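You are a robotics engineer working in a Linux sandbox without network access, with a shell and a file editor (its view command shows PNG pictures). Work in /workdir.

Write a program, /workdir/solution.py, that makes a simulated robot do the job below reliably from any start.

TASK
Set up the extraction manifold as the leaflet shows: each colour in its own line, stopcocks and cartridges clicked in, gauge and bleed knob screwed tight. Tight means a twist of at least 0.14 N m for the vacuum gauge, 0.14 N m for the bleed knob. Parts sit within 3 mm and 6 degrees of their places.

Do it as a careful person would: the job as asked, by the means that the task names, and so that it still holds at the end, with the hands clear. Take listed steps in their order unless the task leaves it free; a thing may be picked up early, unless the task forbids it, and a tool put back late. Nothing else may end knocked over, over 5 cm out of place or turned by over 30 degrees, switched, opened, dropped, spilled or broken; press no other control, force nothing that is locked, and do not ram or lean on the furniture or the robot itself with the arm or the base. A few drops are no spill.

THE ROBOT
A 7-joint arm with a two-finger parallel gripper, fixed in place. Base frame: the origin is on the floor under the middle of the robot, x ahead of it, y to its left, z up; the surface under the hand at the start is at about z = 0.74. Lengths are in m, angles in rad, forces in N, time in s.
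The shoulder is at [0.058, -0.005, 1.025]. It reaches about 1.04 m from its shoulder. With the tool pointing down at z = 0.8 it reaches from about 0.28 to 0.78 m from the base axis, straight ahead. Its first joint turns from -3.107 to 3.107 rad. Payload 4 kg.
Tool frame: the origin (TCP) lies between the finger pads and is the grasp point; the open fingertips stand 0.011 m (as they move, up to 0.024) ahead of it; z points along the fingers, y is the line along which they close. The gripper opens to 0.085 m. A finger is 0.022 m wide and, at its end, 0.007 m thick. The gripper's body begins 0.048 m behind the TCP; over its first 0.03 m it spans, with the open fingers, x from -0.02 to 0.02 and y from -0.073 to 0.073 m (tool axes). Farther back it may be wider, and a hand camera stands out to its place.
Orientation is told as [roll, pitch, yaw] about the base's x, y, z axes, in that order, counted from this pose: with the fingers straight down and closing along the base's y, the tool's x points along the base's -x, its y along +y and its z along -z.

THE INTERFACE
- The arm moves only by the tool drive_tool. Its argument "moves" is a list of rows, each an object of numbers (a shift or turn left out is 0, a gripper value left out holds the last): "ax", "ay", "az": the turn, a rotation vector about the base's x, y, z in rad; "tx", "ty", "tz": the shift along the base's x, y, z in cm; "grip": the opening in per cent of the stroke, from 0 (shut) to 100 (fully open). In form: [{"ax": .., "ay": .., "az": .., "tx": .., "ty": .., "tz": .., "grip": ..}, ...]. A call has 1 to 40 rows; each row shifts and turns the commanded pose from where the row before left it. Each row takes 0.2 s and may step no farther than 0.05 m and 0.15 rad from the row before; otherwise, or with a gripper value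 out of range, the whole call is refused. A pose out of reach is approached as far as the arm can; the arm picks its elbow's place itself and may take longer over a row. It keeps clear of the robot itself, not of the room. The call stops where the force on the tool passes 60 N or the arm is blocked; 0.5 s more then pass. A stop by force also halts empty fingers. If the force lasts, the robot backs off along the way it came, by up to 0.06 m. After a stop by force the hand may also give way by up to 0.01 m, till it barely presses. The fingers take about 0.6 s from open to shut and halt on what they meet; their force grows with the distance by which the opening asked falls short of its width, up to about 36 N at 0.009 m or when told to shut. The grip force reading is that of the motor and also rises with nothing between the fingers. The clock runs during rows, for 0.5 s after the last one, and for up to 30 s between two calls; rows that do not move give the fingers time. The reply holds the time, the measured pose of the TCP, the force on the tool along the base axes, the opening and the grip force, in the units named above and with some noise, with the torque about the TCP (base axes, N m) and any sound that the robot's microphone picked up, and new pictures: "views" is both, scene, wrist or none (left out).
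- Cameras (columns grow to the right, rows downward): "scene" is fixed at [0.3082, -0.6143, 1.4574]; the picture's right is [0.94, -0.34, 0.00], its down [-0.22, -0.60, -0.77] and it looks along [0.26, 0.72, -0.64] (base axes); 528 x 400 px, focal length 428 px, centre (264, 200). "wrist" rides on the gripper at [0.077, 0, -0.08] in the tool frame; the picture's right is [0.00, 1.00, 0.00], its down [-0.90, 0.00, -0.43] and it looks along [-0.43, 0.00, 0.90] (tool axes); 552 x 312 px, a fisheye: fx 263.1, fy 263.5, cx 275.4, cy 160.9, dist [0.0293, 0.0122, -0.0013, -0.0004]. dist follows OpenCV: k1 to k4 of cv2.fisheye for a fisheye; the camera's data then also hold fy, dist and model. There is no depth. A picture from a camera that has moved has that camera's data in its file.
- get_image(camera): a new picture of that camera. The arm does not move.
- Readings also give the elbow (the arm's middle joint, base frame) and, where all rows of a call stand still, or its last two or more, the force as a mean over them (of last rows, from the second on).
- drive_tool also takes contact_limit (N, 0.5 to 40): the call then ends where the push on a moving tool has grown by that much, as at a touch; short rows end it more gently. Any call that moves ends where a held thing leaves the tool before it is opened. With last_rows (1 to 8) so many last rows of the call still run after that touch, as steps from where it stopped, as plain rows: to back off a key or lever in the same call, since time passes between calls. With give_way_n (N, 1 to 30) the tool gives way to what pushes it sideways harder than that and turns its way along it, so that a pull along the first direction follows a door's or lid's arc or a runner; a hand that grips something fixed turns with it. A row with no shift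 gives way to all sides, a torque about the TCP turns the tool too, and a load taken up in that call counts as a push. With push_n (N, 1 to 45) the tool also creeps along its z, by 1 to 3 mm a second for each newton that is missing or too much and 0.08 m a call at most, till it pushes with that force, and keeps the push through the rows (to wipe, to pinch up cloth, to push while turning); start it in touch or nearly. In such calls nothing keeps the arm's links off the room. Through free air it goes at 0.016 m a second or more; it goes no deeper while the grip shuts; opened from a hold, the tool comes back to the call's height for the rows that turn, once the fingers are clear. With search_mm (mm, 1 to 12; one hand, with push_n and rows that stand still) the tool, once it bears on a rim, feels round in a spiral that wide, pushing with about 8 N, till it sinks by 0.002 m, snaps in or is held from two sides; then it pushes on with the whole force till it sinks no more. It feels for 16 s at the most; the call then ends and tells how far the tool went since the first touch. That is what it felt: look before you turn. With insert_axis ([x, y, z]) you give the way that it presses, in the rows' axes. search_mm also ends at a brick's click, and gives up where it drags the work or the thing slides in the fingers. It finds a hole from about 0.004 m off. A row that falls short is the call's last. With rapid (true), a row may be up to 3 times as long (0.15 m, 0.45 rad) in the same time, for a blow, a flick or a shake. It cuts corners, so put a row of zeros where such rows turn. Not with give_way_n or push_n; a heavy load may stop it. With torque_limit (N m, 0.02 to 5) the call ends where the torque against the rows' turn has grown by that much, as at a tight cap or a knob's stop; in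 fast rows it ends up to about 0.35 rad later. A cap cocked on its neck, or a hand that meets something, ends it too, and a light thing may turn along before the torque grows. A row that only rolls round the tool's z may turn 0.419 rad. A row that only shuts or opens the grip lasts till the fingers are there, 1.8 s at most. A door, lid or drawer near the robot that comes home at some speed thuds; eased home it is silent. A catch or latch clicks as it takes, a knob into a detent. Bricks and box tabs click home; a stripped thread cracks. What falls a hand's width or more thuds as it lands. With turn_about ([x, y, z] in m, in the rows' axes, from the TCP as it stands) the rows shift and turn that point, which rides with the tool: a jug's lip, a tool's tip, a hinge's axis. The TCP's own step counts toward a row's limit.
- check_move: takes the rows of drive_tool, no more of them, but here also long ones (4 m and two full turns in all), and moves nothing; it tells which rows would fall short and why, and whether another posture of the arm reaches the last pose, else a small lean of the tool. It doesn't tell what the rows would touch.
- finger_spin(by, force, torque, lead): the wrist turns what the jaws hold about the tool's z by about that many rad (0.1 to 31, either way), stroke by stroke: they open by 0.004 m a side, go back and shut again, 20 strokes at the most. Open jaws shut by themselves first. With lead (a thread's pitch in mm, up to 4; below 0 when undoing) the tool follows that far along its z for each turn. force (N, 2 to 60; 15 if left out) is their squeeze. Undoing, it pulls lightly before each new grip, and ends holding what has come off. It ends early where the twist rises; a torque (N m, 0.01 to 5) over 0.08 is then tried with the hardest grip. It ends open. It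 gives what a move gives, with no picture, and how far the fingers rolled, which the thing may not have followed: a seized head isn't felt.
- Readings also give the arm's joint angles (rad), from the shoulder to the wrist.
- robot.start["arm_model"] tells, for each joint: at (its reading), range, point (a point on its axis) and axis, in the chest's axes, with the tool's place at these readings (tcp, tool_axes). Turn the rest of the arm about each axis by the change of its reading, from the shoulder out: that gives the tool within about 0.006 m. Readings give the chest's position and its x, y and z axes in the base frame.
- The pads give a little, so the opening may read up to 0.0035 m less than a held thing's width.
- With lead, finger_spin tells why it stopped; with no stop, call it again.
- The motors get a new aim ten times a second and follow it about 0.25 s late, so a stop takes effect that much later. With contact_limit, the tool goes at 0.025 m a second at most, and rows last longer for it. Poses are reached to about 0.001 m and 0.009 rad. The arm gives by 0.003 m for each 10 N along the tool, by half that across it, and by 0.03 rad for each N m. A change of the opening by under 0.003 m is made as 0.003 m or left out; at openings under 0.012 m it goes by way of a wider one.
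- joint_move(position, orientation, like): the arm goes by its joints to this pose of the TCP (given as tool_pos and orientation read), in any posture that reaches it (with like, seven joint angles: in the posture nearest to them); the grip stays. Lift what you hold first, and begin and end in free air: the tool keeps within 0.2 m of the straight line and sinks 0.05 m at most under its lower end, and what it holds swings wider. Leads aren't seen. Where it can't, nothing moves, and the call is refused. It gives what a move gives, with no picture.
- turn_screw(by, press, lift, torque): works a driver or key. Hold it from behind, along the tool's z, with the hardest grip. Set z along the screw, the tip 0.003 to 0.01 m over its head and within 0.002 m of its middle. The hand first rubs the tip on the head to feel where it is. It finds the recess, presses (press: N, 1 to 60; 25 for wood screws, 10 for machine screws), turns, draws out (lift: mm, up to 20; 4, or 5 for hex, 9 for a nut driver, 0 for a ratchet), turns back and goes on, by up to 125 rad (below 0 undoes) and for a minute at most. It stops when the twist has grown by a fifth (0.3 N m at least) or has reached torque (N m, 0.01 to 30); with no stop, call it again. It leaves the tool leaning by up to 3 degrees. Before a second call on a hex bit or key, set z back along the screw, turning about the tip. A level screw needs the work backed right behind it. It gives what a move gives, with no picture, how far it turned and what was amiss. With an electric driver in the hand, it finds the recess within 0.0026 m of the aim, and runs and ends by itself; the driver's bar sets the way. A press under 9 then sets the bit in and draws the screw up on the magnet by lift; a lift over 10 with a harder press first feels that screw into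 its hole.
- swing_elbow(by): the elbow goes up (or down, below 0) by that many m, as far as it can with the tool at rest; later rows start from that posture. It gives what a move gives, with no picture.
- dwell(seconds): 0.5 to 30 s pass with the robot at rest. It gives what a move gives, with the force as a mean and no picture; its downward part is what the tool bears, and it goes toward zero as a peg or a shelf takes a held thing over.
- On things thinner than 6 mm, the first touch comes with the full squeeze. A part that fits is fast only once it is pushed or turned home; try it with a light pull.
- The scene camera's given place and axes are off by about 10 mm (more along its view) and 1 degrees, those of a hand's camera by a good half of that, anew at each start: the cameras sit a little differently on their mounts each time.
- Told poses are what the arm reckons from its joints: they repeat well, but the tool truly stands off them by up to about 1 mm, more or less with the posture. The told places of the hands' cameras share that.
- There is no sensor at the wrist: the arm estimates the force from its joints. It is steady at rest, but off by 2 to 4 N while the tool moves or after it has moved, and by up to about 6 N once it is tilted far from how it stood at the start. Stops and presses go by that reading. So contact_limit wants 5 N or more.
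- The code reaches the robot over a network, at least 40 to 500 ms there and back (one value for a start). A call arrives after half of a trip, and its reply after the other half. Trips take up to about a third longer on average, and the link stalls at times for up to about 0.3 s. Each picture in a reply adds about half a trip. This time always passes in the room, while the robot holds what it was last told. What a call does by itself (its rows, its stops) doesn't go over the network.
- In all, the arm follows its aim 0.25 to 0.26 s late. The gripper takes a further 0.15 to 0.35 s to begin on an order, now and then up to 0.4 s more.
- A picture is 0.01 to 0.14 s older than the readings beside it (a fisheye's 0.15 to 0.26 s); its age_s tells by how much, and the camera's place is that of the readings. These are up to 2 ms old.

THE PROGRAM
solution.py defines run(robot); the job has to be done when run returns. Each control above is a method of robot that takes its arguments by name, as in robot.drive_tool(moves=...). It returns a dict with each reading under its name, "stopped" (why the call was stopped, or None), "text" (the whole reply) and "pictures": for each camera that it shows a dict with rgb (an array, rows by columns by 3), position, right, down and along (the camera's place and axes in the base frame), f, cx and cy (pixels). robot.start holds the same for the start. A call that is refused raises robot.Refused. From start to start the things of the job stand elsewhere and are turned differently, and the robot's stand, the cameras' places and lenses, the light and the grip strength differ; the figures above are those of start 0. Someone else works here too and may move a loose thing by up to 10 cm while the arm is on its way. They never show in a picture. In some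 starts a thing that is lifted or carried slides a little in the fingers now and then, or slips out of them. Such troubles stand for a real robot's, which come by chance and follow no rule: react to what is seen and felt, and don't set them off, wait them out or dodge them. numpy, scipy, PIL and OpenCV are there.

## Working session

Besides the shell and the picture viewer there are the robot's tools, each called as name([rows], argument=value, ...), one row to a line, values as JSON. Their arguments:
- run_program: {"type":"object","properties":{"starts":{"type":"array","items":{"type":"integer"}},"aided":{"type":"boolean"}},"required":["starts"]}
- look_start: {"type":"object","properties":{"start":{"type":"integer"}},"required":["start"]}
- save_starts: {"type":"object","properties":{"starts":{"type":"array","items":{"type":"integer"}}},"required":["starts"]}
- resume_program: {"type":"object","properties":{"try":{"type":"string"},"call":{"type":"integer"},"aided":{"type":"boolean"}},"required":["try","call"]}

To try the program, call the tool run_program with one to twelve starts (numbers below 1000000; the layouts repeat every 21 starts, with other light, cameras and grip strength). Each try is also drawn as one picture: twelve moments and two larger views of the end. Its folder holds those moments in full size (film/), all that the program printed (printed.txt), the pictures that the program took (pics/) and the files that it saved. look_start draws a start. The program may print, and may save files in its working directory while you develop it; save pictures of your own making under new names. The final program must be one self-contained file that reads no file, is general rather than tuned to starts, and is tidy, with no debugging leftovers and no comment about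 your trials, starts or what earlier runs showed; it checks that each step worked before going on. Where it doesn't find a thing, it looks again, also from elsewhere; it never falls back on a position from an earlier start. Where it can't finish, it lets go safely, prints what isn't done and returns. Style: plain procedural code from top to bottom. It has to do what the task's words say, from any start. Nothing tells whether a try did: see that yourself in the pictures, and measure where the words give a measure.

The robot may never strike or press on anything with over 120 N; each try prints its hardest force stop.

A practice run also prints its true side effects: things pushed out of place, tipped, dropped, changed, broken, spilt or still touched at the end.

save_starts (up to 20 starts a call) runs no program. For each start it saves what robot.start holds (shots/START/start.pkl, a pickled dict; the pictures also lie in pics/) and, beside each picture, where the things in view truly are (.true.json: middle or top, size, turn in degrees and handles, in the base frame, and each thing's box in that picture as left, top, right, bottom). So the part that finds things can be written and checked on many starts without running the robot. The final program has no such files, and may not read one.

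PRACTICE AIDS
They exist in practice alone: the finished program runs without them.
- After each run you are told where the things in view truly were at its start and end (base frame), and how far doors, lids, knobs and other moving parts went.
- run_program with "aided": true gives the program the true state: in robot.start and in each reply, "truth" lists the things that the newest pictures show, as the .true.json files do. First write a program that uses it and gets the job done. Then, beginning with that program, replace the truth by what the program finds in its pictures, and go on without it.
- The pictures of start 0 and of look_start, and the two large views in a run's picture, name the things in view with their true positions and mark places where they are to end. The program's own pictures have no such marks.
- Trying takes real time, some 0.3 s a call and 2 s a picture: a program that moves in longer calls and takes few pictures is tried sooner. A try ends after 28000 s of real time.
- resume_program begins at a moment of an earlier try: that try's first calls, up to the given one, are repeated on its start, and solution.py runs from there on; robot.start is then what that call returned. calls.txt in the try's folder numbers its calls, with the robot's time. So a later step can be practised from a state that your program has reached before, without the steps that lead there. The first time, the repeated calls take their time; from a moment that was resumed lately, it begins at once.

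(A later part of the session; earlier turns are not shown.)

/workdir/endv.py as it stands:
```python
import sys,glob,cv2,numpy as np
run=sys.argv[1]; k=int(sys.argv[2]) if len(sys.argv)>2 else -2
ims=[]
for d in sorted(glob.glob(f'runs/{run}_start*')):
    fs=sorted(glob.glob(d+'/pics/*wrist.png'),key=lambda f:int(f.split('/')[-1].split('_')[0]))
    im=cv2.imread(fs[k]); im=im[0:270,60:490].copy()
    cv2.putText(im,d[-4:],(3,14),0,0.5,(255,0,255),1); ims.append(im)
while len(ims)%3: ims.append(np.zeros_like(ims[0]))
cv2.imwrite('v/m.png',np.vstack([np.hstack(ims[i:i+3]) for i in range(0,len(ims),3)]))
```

View /workdir/v/m.png

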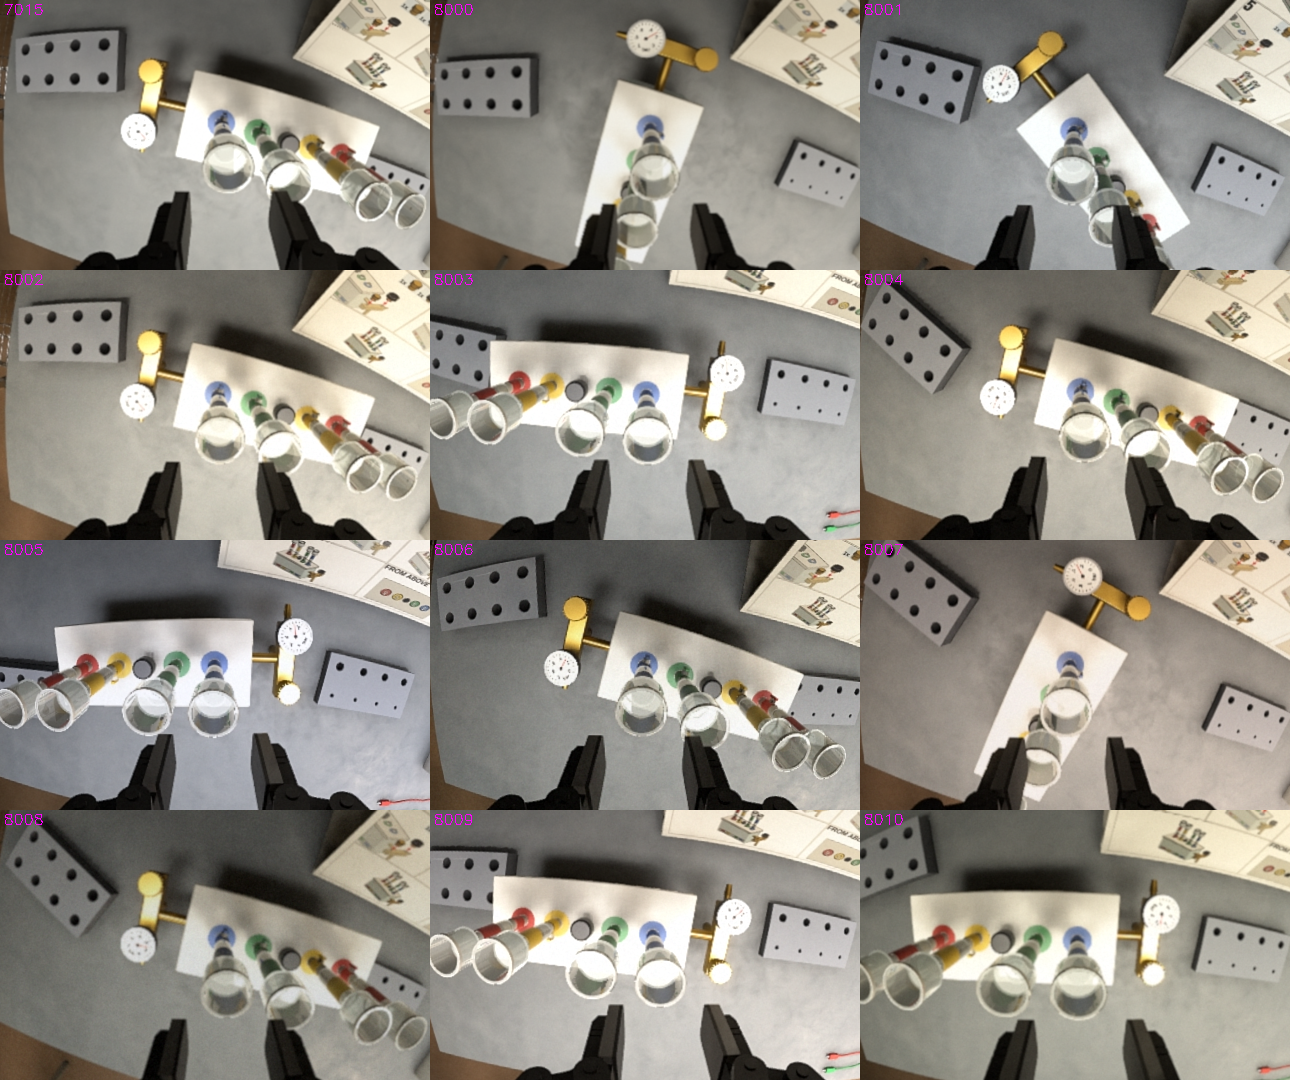

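run_program(starts=[8011,8012,8013,8014,8015,8016,8017,8018,8019,8020])

```text
start 8011: the program ran to its end; ended at 2352 s after 881 calls; force stops 0; side effects: none; picture: runs/083_start8011/film.png
truly, at the start (base frame, m): glass vacuum chamber middle [0.578, 0.138, 0.794], turned -91.0 degrees; tube carrier middle [0.463, 0.468, 0.783], turned 60.0 degrees; chamber lid middle [0.449, 0.225, 0.76], turned -91.0 degrees; collection tube middle [0.674, 0.409, 0.784], turned -88.0 degrees; sample cup middle [0.475, -0.239, 0.764], turned 13.0 degrees; collection tube middle [0.671, 0.501, 0.784], turned -88.0 degrees; sample cup middle [0.617, -0.011, 0.754], turned -180.0 degrees; collection tube middle [0.675, 0.363, 0.784], turned -88.0 degrees; sample cup middle [0.471, -0.173, 0.764], turned -90.0 degrees; collection tube middle [0.672, 0.455, 0.784], turned -88.0 degrees; sample cup middle [0.504, -0.087, 0.764], turned 128.0 degrees; stopcock middle [0.341, 0.078, 0.746], turned -148.0 degrees; sorbent cartridge middle [0.627, 0.362, 0.779], turned -88.0 degrees; stopcock middle [0.495, -0.315, 0.746], turned -149.0 degrees; sorbent cartridge middle [0.626, 0.408, 0.779], turned -88.0 degrees; stopcock middle [0.672, 0.063, 0.746], turned 101.0 degrees
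truly, at the end (base frame, m): glass vacuum chamber middle [0.569, 0.121, 0.794], turned -103.0 degrees; tube carrier middle [0.567, 0.152, 0.794], turned -103.0 degrees; chamber lid middle [0.567, 0.153, 0.861], turned -103.0 degrees; sample cup middle [0.574, 0.184, 0.969], turned 121.0 degrees; sample cup middle [0.552, 0.084, 0.969], turned -97.0 degrees; sample cup middle [0.56, 0.121, 0.969], turned -42.0 degrees; sample cup middle [0.583, 0.222, 0.969], turned -115.0 degrees; stopcock middle [0.579, 0.224, 0.879], turned -103.0 degrees; sorbent cartridge middle [0.583, 0.223, 0.924], turned -117.0 degrees; stopcock middle [0.57, 0.185, 0.879], turned -103.0 degrees; sorbent cartridge middle [0.574, 0.184, 0.924], turned -93.0 degrees; stopcock middle [0.557, 0.122, 0.879], turned -103.0 degrees; sorbent cartridge middle [0.56, 0.121, 0.924], turned -72.0 degrees; stopcock middle [0.548, 0.083, 0.879], turned -102.0 degrees; sorbent cartridge middle [0.552, 0.083, 0.924], turned -90.0 degrees; vacuum gauge middle [0.563, -0.01, 0.836], turned 13.0 degrees
Trouble with the carrier: it slipped out of the fingers.
Trouble with the lid: it slipped out of the fingers.
The manifold is set up.

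start 8012: the program ran to its end; ended at 2182 s after 846 calls; force stops 0; side effects: none; picture: runs/083_start8012/film.png
truly, at the start (base frame, m): glass vacuum chamber middle [0.589, 0.078, 0.794], turned -90.0 degrees; tube carrier middle [0.417, 0.364, 0.783], turned 75.0 degrees; chamber lid middle [0.372, 0.105, 0.76], turned -105.0 degrees; collection tube middle [0.625, 0.339, 0.784], turned -65.0 degrees; sample cup middle [0.37, -0.197, 0.764], turned 39.0 degrees; collection tube middle [0.585, 0.422, 0.784], turned -65.0 degrees; sample cup middle [0.499, -0.091, 0.764], turned 172.0 degrees; collection tube middle [0.644, 0.297, 0.784], turned -65.0 degrees; sample cup middle [0.665, -0.226, 0.764], turned 60.0 degrees; collection tube middle [0.605, 0.38, 0.784], turned -65.0 degrees; sample cup middle [0.621, -0.093, 0.764], turned -156.0 degrees; stopcock middle [0.5, 0.08, 0.746], turned 102.0 degrees; sorbent cartridge middle [0.601, 0.276, 0.779], turned -65.0 degrees; stopcock middle [0.677, -0.042, 0.746], turned -154.0 degrees; sorbent cartridge middle [0.581, 0.318, 0.779], turned -65.0 degrees; stopcock middle [0.448, -0.197, 0.746], turned 77.0 degrees
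truly, at the end (base frame, m): glass vacuum chamber middle [0.57, 0.175, 0.794], turned -62.0 degrees; tube carrier middle [0.546, 0.2, 0.794], turned -62.0 degrees; chamber lid middle [0.547, 0.199, 0.861], turned -61.0 degrees; sample cup middle [0.582, 0.135, 0.969], turned 8.0 degrees; sample cup middle [0.563, 0.171, 0.969], turned -160.0 degrees; sample cup middle [0.532, 0.227, 0.969], turned -151.0 degrees; sample cup middle [0.513, 0.264, 0.969], turned -157.0 degrees; stopcock middle [0.509, 0.26, 0.879], turned -62.0 degrees; sorbent cartridge middle [0.513, 0.263, 0.924], turned -63.0 degrees; stopcock middle [0.529, 0.225, 0.879], turned -62.0 degrees; sorbent cartridge middle [0.532, 0.227, 0.924], turned -4.0 degrees; stopcock middle [0.559, 0.169, 0.879], turned -62.0 degrees; sorbent cartridge middle [0.563, 0.171, 0.924], turned -125.0 degrees; stopcock middle [0.578, 0.134, 0.879], turned -62.0 degrees; sorbent cartridge middle [0.582, 0.136, 0.924], turned -138.0 degrees; vacuum gauge middle [0.651, 0.073, 0.836], turned 47.0 degrees
Trouble with the carrier: the fingers missed it.
The manifold is set up.

start 8013: the program ran to its end; ended at 2326 s after 827 calls; force stops 0; side effects: none; picture: runs/083_start8013/film.png
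truly, at the start (base frame, m): glass vacuum chamber middle [0.571, 0.087, 0.794], turned -87.0 degrees; tube carrier middle [0.388, 0.322, 0.783], turned -175.0 degrees; chamber lid middle [0.394, 0.138, 0.76], turned -106.0 degrees; collection tube middle [0.645, 0.336, 0.784], turned -84.0 degrees; sample cup middle [0.406, -0.2, 0.764], turned 138.0 degrees; collection tube middle [0.636, 0.428, 0.784], turned -84.0 degrees; sample cup middle [0.69, -0.212, 0.764], turned 96.0 degrees; collection tube middle [0.65, 0.291, 0.784], turned -84.0 degrees; sample cup middle [0.632, -0.33, 0.764], turned -104.0 degrees; collection tube middle [0.641, 0.382, 0.784], turned -84.0 degrees; sample cup middle [0.383, -0.312, 0.764], turned 156.0 degrees; stopcock middle [0.523, -0.257, 0.746], turned -150.0 degrees; sorbent cartridge middle [0.602, 0.286, 0.779], turned -84.0 degrees; stopcock middle [0.694, -0.089, 0.746], turned 36.0 degrees; sorbent cartridge middle [0.597, 0.332, 0.779], turned -84.0 degrees; stopcock middle [0.484, -0.268, 0.746], turned 55.0 degrees
truly, at the end (base frame, m): glass vacuum chamber middle [0.57, 0.087, 0.794], turned -87.0 degrees; tube carrier middle [0.56, 0.116, 0.794], turned -88.0 degrees; chamber lid middle [0.559, 0.117, 0.861], turned -87.0 degrees; sample cup middle [0.562, 0.085, 0.969], turned 17.0 degrees; sample cup middle [0.558, 0.149, 0.969], turned -66.0 degrees; sample cup middle [0.556, 0.19, 0.969], turned -57.0 degrees; sample cup middle [0.562, 0.045, 0.969], turned -67.0 degrees; stopcock middle [0.552, 0.189, 0.879], turned -87.0 degrees; sorbent cartridge middle [0.556, 0.189, 0.924], turned -118.0 degrees; stopcock middle [0.554, 0.149, 0.879], turned -87.0 degrees; sorbent cartridge middle [0.558, 0.149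, 0.924], turned -73.0 degrees; stopcock middle [0.557, 0.085, 0.879], turned -87.0 degrees; sorbent cartridge middle [0.561, 0.085, 0.924], turned -132.0 degrees; stopcock middle [0.559, 0.045, 0.879], turned -88.0 degrees; sorbent cartridge middle [0.562, 0.045, 0.924], turned -42.0 degrees; vacuum gauge middle [0.599, -0.041, 0.836], turned 42.0 degrees
The manifold is set up.

start 8014: the program ran to its end; ended at 2277 s after 835 calls; force stops 0; side effects: none; picture: runs/083_start8014/film.png
truly, at the start (base frame, m): glass vacuum chamber middle [0.589, 0.128, 0.794], turned -90.0 degrees; tube carrier middle [0.432, 0.437, 0.783], turned 145.0 degrees; chamber lid middle [0.447, 0.206, 0.76], turned -94.0 degrees; collection tube middle [0.642, 0.389, 0.784], turned -109.0 degrees; sample cup middle [0.441, -0.068, 0.764], turned 150.0 degrees; collection tube middle [0.671, 0.477, 0.784], turned -109.0 degrees; sample cup middle [0.684, -0.007, 0.764], turned -76.0 degrees; collection tube middle [0.627, 0.346, 0.784], turned -109.0 degrees; sample cup middle [0.56, -0.303, 0.764], turned -55.0 degrees; collection tube middle [0.656, 0.433, 0.784], turned -109.0 degrees; sample cup middle [0.499, -0.136, 0.764], turned 171.0 degrees; stopcock middle [0.707, -0.124, 0.746], turned 88.0 degrees; sorbent cartridge middle [0.581, 0.361, 0.779], turned -109.0 degrees; stopcock middle [0.694, 0.061, 0.746], turned 34.0 degrees; sorbent cartridge middle [0.596, 0.405, 0.779], turned -109.0 degrees; stopcock middle [0.484, 0.023, 0.746], turned 5.0 degrees
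truly, at the end (base frame, m): glass vacuum chamber middle [0.568, 0.14, 0.794], turned -92.0 degrees; tube carrier middle [0.562, 0.173, 0.794], turned -92.0 degrees; chamber lid middle [0.56, 0.171, 0.861], turned -92.0 degrees; sample cup middle [0.56, 0.14, 0.969], turned 178.0 degrees; sample cup middle [0.561, 0.204, 0.969], turned 58.0 degrees; sample cup middle [0.558, 0.1, 0.969], turned 48.0 degrees; sample cup middle [0.562, 0.244, 0.969], turned -146.0 degrees; stopcock middle [0.559, 0.244, 0.879], turned -92.0 degrees; sorbent cartridge middle [0.562, 0.244, 0.924], turned -118.0 degrees; stopcock middle [0.557, 0.204, 0.879], turned -92.0 degrees; sorbent cartridge middle [0.561, 0.204, 0.924], turned -80.0 degrees; stopcock middle [0.555, 0.14, 0.879], turned -92.0 degrees; sorbent cartridge middle [0.56, 0.14, 0.924], turned -134.0 degrees; stopcock middle [0.554, 0.1, 0.879], turned -92.0 degrees; sorbent cartridge middle [0.558, 0.1, 0.924], turned -89.0 degrees; vacuum gauge middle [0.587, 0.011, 0.836], turned -120.0 degrees
The manifold is set up.

start 8015: the program ran to its end; ended at 2718 s after 923 calls; force stops 0; side effects: none; picture: runs/083_start8015/film.png
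truly, at the start (base frame, m): glass vacuum chamber middle [0.628, -0.003, 0.794], turned -92.0 degrees; tube carrier middle [0.378, 0.236, 0.783], turned 16.0 degrees; chamber lid middle [0.434, -0.015, 0.76], turned -90.0 degrees; collection tube middle [0.621, 0.231, 0.784], turned -96.0 degrees; sample cup middle [0.474, -0.33, 0.764], turned -94.0 degrees; collection tube middle [0.631, 0.323, 0.784], turned -96.0 degrees; sample cup middle [0.526, -0.087, 0.764], turned 93.0 degrees; collection tube middle [0.616, 0.186, 0.784], turned -96.0 degrees; sample cup middle [0.347, -0.159, 0.764], turned -126.0 degrees; collection tube middle [0.626, 0.277, 0.784], turned -96.0 degrees; sample cup middle [0.347, -0.291, 0.764], turned -168.0 degrees; stopcock middle [0.57, -0.362, 0.748], turned -102.0 degrees; sorbent cartridge middle [0.569, 0.191, 0.779], turned -96.0 degrees; stopcock middle [0.649, -0.219, 0.746], turned 111.0 degrees; sorbent cartridge middle [0.574, 0.236, 0.779], turned -96.0 degrees; stopcock middle [0.646, -0.182, 0.746], turned 135.0 degrees
truly, at the end (base frame, m): glass vacuum chamber middle [0.562, -0.006, 0.794], turned -105.0 degrees; tube carrier middle [0.56, 0.027, 0.794], turned -105.0 degrees; chamber lid middle [0.561, 0.026, 0.861], turned -104.0 degrees; sample cup middle [0.569, 0.057, 0.969], turned 27.0 degrees; sample cup middle [0.579, 0.096, 0.969], turned 109.0 degrees; sample cup middle [0.543, -0.043, 0.969], turned -21.0 degrees; collection tube middle [0.542, -0.042, 0.797], turned -45.0 degrees; sample cup middle [0.554, -0.004, 0.969], turned 33.0 degrees; stopcock middle [0.576, 0.097, 0.879], turned -105.0 degrees; sorbent cartridge middle [0.579, 0.096, 0.924], turned -147.0 degrees; stopcock middle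 [0.566, 0.058, 0.879], turned -104.0 degrees; sorbent cartridge middle [0.569, 0.057, 0.924], turned -92.0 degrees; stopcock middle [0.54, -0.042, 0.879], turned -105.0 degrees; sorbent cartridge middle [0.544, -0.043, 0.924], turned -74.0 degrees; vacuum gauge middle [0.551, -0.136, 0.836], turned -135.0 degrees; bleed knob middle [0.486, -0.118, 0.835], turned 152.0 degrees
The manifold is set up.

start 8016: the program ran to its end; ended at 2389 s after 890 calls; force stops 0; side effects: none; picture: runs/083_start8016/film.png
truly, at the start (base frame, m): glass vacuum chamber middle [0.589, 0.078, 0.794], turned -90.0 degrees; tube carrier middle [0.492, 0.371, 0.783], turned 89.0 degrees; chamber lid middle [0.418, 0.088, 0.76], turned -96.0 degrees; collection tube middle [0.683, 0.35, 0.784], turned -70.0 degrees; sample cup middle [0.669, -0.197, 0.764], turned -26.0 degrees; collection tube middle [0.652, 0.436, 0.784], turned -70.0 degrees; sample cup middle [0.345, -0.077, 0.764], turned 59.0 degrees; collection tube middle [0.699, 0.306, 0.784], turned -70.0 degrees; sample cup middle [0.414, -0.194, 0.764], turned 8.0 degrees; collection tube middle [0.668, 0.393, 0.784], turned -70.0 degrees; sample cup middle [0.594, -0.33, 0.754], turned 3.0 degrees; stopcock middle [0.679, 0.109, 0.746], turned -165.0 degrees; sorbent cartridge middle [0.654, 0.29, 0.779], turned -70.0 degrees; stopcock middle [0.505, -0.271, 0.746], turned 9.0 degrees; sorbent cartridge middle [0.638, 0.333, 0.779], turned -70.0 degrees; stopcock middle [0.501, -0.304, 0.746], turned 54.0 degrees
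truly, at the end (base frame, m): glass vacuum chamber middle [0.589, 0.078, 0.794], turned -90.0 degrees; tube carrier middle [0.58, 0.11, 0.794], turned -90.0 degrees; chamber lid middle [0.58, 0.11, 0.861], turned -90.0 degrees; sample cup middle [0.58, 0.182, 0.969], turned 59.0 degrees; sample cup middle [0.579, 0.142, 0.969], turned 164.0 degrees; sample cup middle [0.579, 0.038, 0.969], turned -37.0 degrees; collection tube middle [0.58, 0.037, 0.797], turned -15.0 degrees; sample cup middle [0.58, 0.078, 0.969], turned -137.0 degrees; stopcock middle [0.576, 0.182, 0.879], turned -90.0 degrees; sorbent cartridge middle [0.58, 0.182, 0.924], turned -120.0 degrees; stopcock middle [0.576, 0.142, 0.879], turned -90.0 degrees; sorbent cartridge middle [0.58, 0.142, 0.924], turned -75.0 degrees; stopcock middle [0.576, 0.078, 0.879], turned -91.0 degrees; sorbent cartridge middle [0.58, 0.078, 0.924], turned -136.0 degrees; stopcock middle [0.576, 0.038, 0.879], turned -90.0 degrees; sorbent cartridge middle [0.579, 0.038, 0.924], turned -32.0 degrees
The manifold is set up.

start 8017: the program ran to its end; ended at 1946 s after 762 calls; force stops 0; side effects: none; picture: runs/083_start8017/film.png
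truly, at the start (base frame, m): glass vacuum chamber middle [0.59, 0.061, 0.794], turned -92.0 degrees; tube carrier middle [0.387, 0.322, 0.783], turned 157.0 degrees; chamber lid middle [0.391, 0.027, 0.76], turned 175.0 degrees; collection tube middle [0.661, 0.339, 0.784], turned -62.0 degrees; sample cup middle [0.394, -0.351, 0.764], turned 58.0 degrees; collection tube middle [0.617, 0.42, 0.784], turned -62.0 degrees; sample cup middle [0.58, -0.131, 0.764], turned 16.0 degrees; collection tube middle [0.683, 0.298, 0.784], turned -62.0 degrees; sample cup middle [0.318, -0.133, 0.764], turned 72.0 degrees; collection tube middle [0.639, 0.379, 0.784], turned -62.0 degrees; sample cup middle [0.661, -0.427, 0.764], turned 143.0 degrees; stopcock middle [0.467, -0.341, 0.746], turned 158.0 degrees; sorbent cartridge middle [0.641, 0.276, 0.779], turned -62.0 degrees; stopcock middle [0.462, -0.192, 0.746], turned 77.0 degrees; sorbent cartridge middle [0.619, 0.316, 0.779], turned -62.0 degrees; stopcock middle [0.438, -0.272, 0.746], turned 85.0 degrees
truly, at the end (base frame, m): glass vacuum chamber middle [0.59, 0.061, 0.794], turned -92.0 degrees; tube carrier middle [0.584, 0.094, 0.794], turned -92.0 degrees; chamber lid middle [0.582, 0.092, 0.861], turned -92.0 degrees; sample cup middle [0.579, 0.019, 0.969], turned -170.0 degrees; sample cup middle [0.585, 0.165, 0.969], turned 118.0 degrees; sample cup middle [0.582, 0.06, 0.969], turned 116.0 degrees; sample cup middle [0.583, 0.123, 0.969], turned -114.0 degrees; stopcock middle [0.581, 0.164, 0.879], turned -92.0 degrees; sorbent cartridge middle [0.585, 0.164, 0.924], turned -123.0 degrees; stopcock middle [0.579, 0.124, 0.879], turned -92.0 degrees; sorbent cartridge middle [0.583, 0.124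, 0.924], turned -79.0 degrees; stopcock middle [0.577, 0.06, 0.879], turned -91.0 degrees; sorbent cartridge middle [0.581, 0.059, 0.924], turned -33.0 degrees; stopcock middle [0.576, 0.02, 0.879], turned -92.0 degrees; sorbent cartridge middle [0.579, 0.02, 0.924], turned -33.0 degrees; vacuum gauge middle [0.609, -0.068, 0.836], turned -19.0 degrees
The manifold is set up.

start 8018: the program ran to its end; ended at 2295 s after 908 calls; force stops 0; side effects: none; picture: runs/083_start8018/film.png
truly, at the start (base frame, m): glass vacuum chamber middle [0.589, -0.121, 0.794], turned -90.0 degrees; tube carrier middle [0.55, 0.177, 0.783], turned 107.0 degrees; chamber lid middle [0.383, -0.218, 0.76], turned 154.0 degrees; collection tube middle [0.739, 0.133, 0.784], turned -116.0 degrees; sample cup middle [0.696, -0.112, 0.764], turned -166.0 degrees; collection tube middle [0.779, 0.216, 0.784], turned -116.0 degrees; sample cup middle [0.666, -0.508, 0.764], turned 67.0 degrees; collection tube middle [0.719, 0.091, 0.784], turned -116.0 degrees; sample cup middle [0.426, -0.517, 0.764], turned -133.0 degrees; collection tube middle [0.759, 0.174, 0.784], turned -116.0 degrees; sample cup middle [0.68, -0.317, 0.764], turned 0.0 degrees; stopcock middle [0.499, -0.401, 0.746], turned -35.0 degrees; sorbent cartridge middle [0.675, 0.112, 0.779], turned -116.0 degrees; stopcock middle [0.609, -0.345, 0.77], turned -74.0 degrees; sorbent cartridge middle [0.695, 0.154, 0.779], turned -116.0 degrees; stopcock middle [0.643, -0.301, 0.746], turned -33.0 degrees
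truly, at the end (base frame, m): glass vacuum chamber middle [0.589, -0.122, 0.794], turned -90.0 degrees; tube carrier middle [0.582, -0.091, 0.794], turned -90.0 degrees; chamber lid middle [0.581, -0.091, 0.861], turned -90.0 degrees; sample cup middle [0.581, -0.059, 0.969], turned 104.0 degrees; sample cup middle [0.581, -0.019, 0.969], turned 96.0 degrees; sample cup middle [0.581, -0.164, 0.969], turned -164.0 degrees; sample cup middle [0.582, -0.123, 0.969], turned -13.0 degrees; stopcock middle [0.578, -0.019, 0.879], turned -90.0 degrees; sorbent cartridge middle [0.581, -0.019, 0.924], turned -149.0 degrees; stopcock middle [0.578, -0.059, 0.879], turned -91.0 degrees; sorbent cartridge middle [0.581, -0.059, 0.924], turned 151.0 degrees; stopcock middle [0.578, -0.123, 0.879], turned -90.0 degrees; sorbent cartridge middle [0.582, -0.123, 0.924], turned -164.0 degrees; stopcock middle [0.578, -0.163, 0.879], turned -90.0 degrees; sorbent cartridge middle [0.581, -0.163, 0.924], turned 163.0 degrees; vacuum gauge middle [0.612, -0.25, 0.836], turned 173.0 degrees
Trouble with the bleed knob: it slipped out of the fingers.
Trouble with the stopcock of the green line: it slipped out of the fingers.
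The manifold is set up.

start 8019: the program ran to its end; ended at 2173 s after 809 calls; force stops 0; side effects: none; picture: runs/083_start8019/film.png
truly, at the start (base frame, m): glass vacuum chamber middle [0.764, 0.147, 0.794], turned -85.0 degrees; tube carrier middle [0.399, 0.196, 0.783], turned -169.0 degrees; chamber lid middle [0.478, -0.008, 0.76], turned -100.0 degrees; collection tube middle [0.633, 0.173, 0.784], turned -90.0 degrees; sample cup middle [0.357, -0.361, 0.764], turned -40.0 degrees; collection tube middle [0.633, 0.265, 0.784], turned -90.0 degrees; sample cup middle [0.484, -0.402, 0.764], turned -5.0 degrees; collection tube middle [0.634, 0.127, 0.784], turned -90.0 degrees; sample cup middle [0.631, -0.236, 0.764], turned -173.0 degrees; collection tube middle [0.633, 0.219, 0.784], turned -90.0 degrees; sample cup middle [0.494, -0.19, 0.764], turned -9.0 degrees; stopcock middle [0.65, -0.555, 0.746], turned 78.0 degrees; sorbent cartridge middle [0.586, 0.127, 0.779], turned -90.0 degrees; stopcock middle [0.48, -0.46, 0.746], turned 16.0 degrees; sorbent cartridge middle [0.585, 0.173, 0.779], turned -90.0 degrees; stopcock middle [0.664, -0.469, 0.746], turned -12.0 degrees
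truly, at the end (base frame, m): glass vacuum chamber middle [0.65, -0.04, 0.794], turned -116.0 degrees; tube carrier middle [0.655, -0.008, 0.794], turned -117.0 degrees; chamber lid middle [0.656, -0.007, 0.861], turned -116.0 degrees; collection tube middle [0.687, 0.056, 0.797], turned -87.0 degrees; sample cup middle [0.623, -0.072, 0.969], turned 84.0 degrees; collection tube middle [0.669, 0.02, 0.797], turned 33.0 degrees; sample cup middle [0.641, -0.035, 0.969], turned 44.0 degrees; sample cup middle [0.688, 0.058, 0.969], turned -109.0 degrees; collection tube middle [0.622, -0.073, 0.797], turned -41.0 degrees; sample cup middle [0.67, 0.022, 0.969], turned 130.0 degrees; stopcock middle [0.685, 0.059, 0.879], turned -116.0 degrees; sorbent cartridge middle [0.688, 0.058, 0.924], turned 169.0 degrees; stopcock middle [0.667, 0.024, 0.879], turned -117.0 degrees; sorbent cartridge middle [0.67, 0.022, 0.924], turned -101.0 degrees; stopcock middle [0.638, -0.034, 0.879], turned -116.0 degrees; sorbent cartridge middle [0.641, -0.035, 0.924], turned -27.0 degrees
The manifold is set up.

start 8020: the program ran to its end; ended at 2305 s after 851 calls; force stops 0; side effects: none; picture: runs/083_start8020/film.png
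truly, at the start (base frame, m): glass vacuum chamber middle [0.619, 0.036, 0.794], turned -91.0 degrees; tube carrier middle [0.784, 0.293, 0.783], turned 101.0 degrees; chamber lid middle [0.385, 0.065, 0.76], turned 176.0 degrees; collection tube middle [0.578, 0.312, 0.784], turned -71.0 degrees; sample cup middle [0.669, -0.194, 0.77], turned 48.0 degrees; collection tube middle [0.548, 0.399, 0.784], turned -71.0 degrees; sample cup middle [0.327, -0.327, 0.764], turned -94.0 degrees; collection tube middle [0.593, 0.269, 0.784], turned -71.0 degrees; sample cup middle [0.514, -0.235, 0.764], turned 121.0 degrees; collection tube middle [0.563, 0.356, 0.784], turned -71.0 degrees; sample cup middle [0.494, -0.293, 0.764], turned 51.0 degrees; stopcock middle [0.346, -0.062, 0.746], turned 152.0 degrees; sorbent cartridge middle [0.548, 0.253, 0.779], turned -71.0 degrees; stopcock middle [0.453, -0.215, 0.746], turned 114.0 degrees; sorbent cartridge middle [0.533, 0.296, 0.779], turned -71.0 degrees; stopcock middle [0.491, -0.056, 0.746], turned 61.0 degrees
truly, at the end (base frame, m): glass vacuum chamber middle [0.619, 0.036, 0.794], turned -91.0 degrees; tube carrier middle [0.61, 0.066, 0.794], turned -91.0 degrees; chamber lid middle [0.611, 0.067, 0.861], turned -90.0 degrees; sample cup middle [0.613, 0.035, 0.969], turned 8.0 degrees; sample cup middle [0.611, 0.098, 0.969], turned 41.0 degrees; collection tube middle [0.61, 0.034, 0.797], turned -16.0 degrees; sample cup middle [0.611, 0.139, 0.969], turned -165.0 degrees; collection tube middle [0.609, -0.006, 0.797], turned -16.0 degrees; sample cup middle [0.612, -0.005, 0.969], turned 155.0 degrees; stopcock middle [0.608, 0.139, 0.879], turned -91.0 degrees; sorbent cartridge middle [0.612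, 0.139, 0.924], turned -135.0 degrees; stopcock middle [0.608, 0.099, 0.879], turned -91.0 degrees; sorbent cartridge middle [0.611, 0.099, 0.924], turned -75.0 degrees; stopcock middle [0.607, 0.035, 0.879], turned -90.0 degrees; sorbent cartridge middle [0.611, 0.035, 0.924], turned -136.0 degrees; stopcock middle [0.607, -0.005, 0.879], turned -90.0 degrees
Trouble with the stopcock of the blue line: it slipped out of the fingers.
The manifold is set up.
```

```bash
cd /workdir && python3 endv.py 083 -1; md5sum solution.py solution_final_082.py runs/083_start8020/solution.py; cat runs/08[23]_start*/printed.txt | sort | uniq -c; grep -n "open(\|pickle\|truth\|DBG\|import " solution.py
```

```text
0cbf7b3d92af0523a61ecc5a0f6ce33d  solution.py
0cbf7b3d92af0523a61ecc5a0f6ce33d  solution_final_082.py
0cbf7b3d92af0523a61ecc5a0f6ce33d  runs/083_start8020/solution.py
     22 The manifold is set up.
      1 Trouble while placing the chamber: it slipped out of the fingers.
      1 Trouble with the bleed knob: it slipped out of the fingers.
      1 Trouble with the carrier: it slipped out of the fingers.
      1 Trouble with the carrier: the fingers missed it.
      1 Trouble with the cartridge of the green line: it doesn't go in.
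      2 Trouble with the gauge: it slipped out of the fingers.
      1 Trouble with the lid: it slipped out of the fingers.
      1 Trouble with the stopcock of the blue line: it slipped out of the fingers.
      2 Trouble with the stopcock of the green line: it slipped out of the fingers.
      1 Trouble with the stopcock of the green line: the fingers missed it.
      1 Trouble with the stopcock of the yellow line: it slipped out of the fingers.
7:import collections
8:import functools
9:import heapq
10:import itertools
12:import cv2
13:import numpy as np
14:from numpy.linalg import inv as inverse
15:from scipy.spatial.transform import Rotation
```

View /workdir/v/m.png

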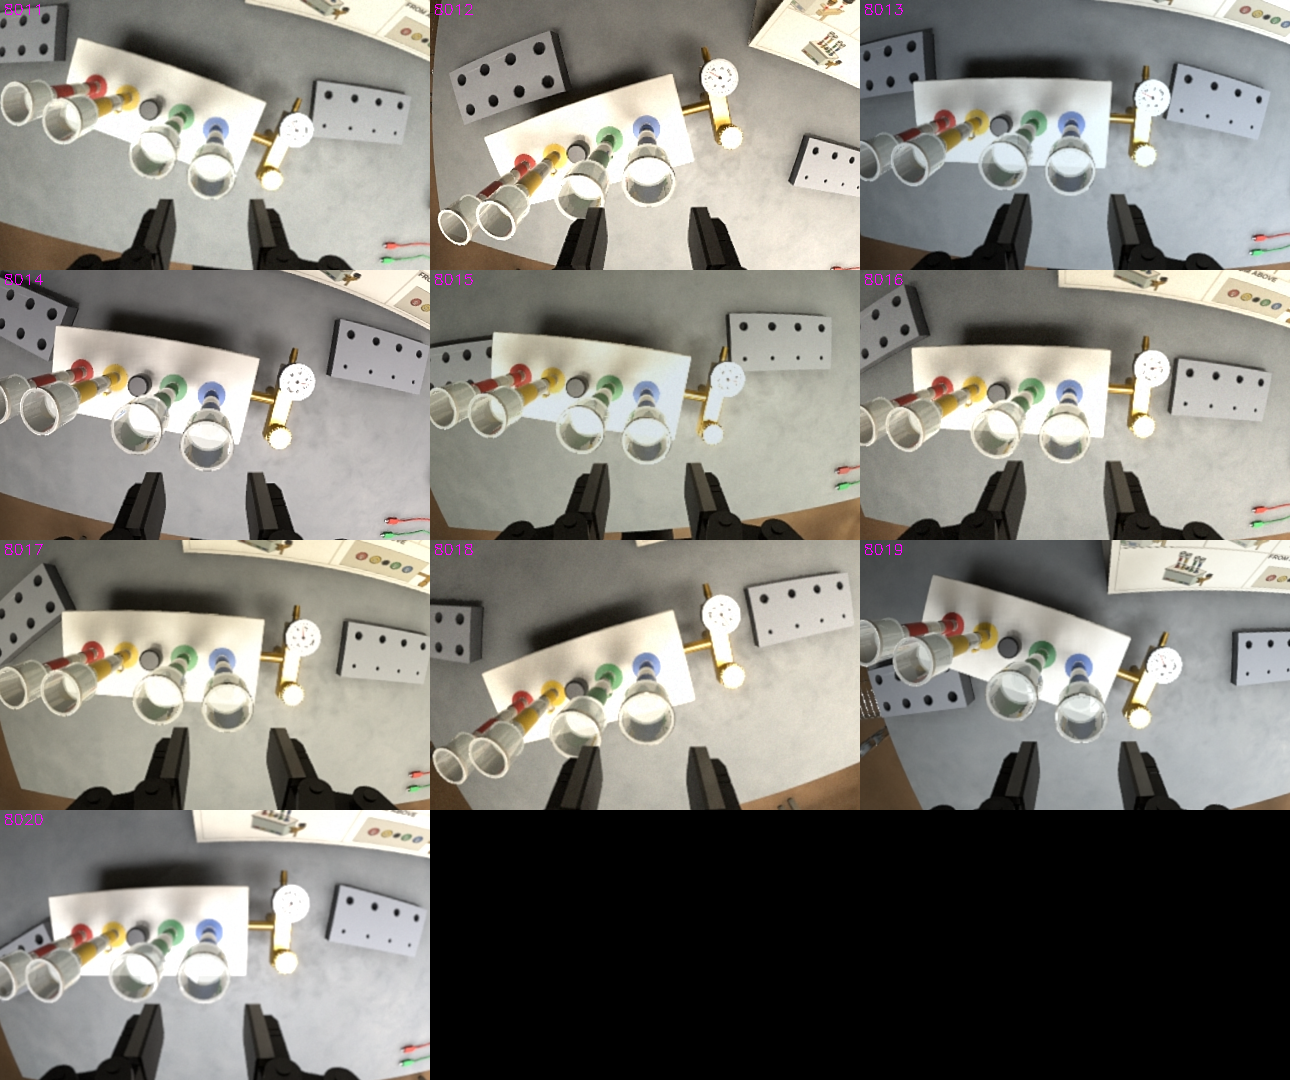

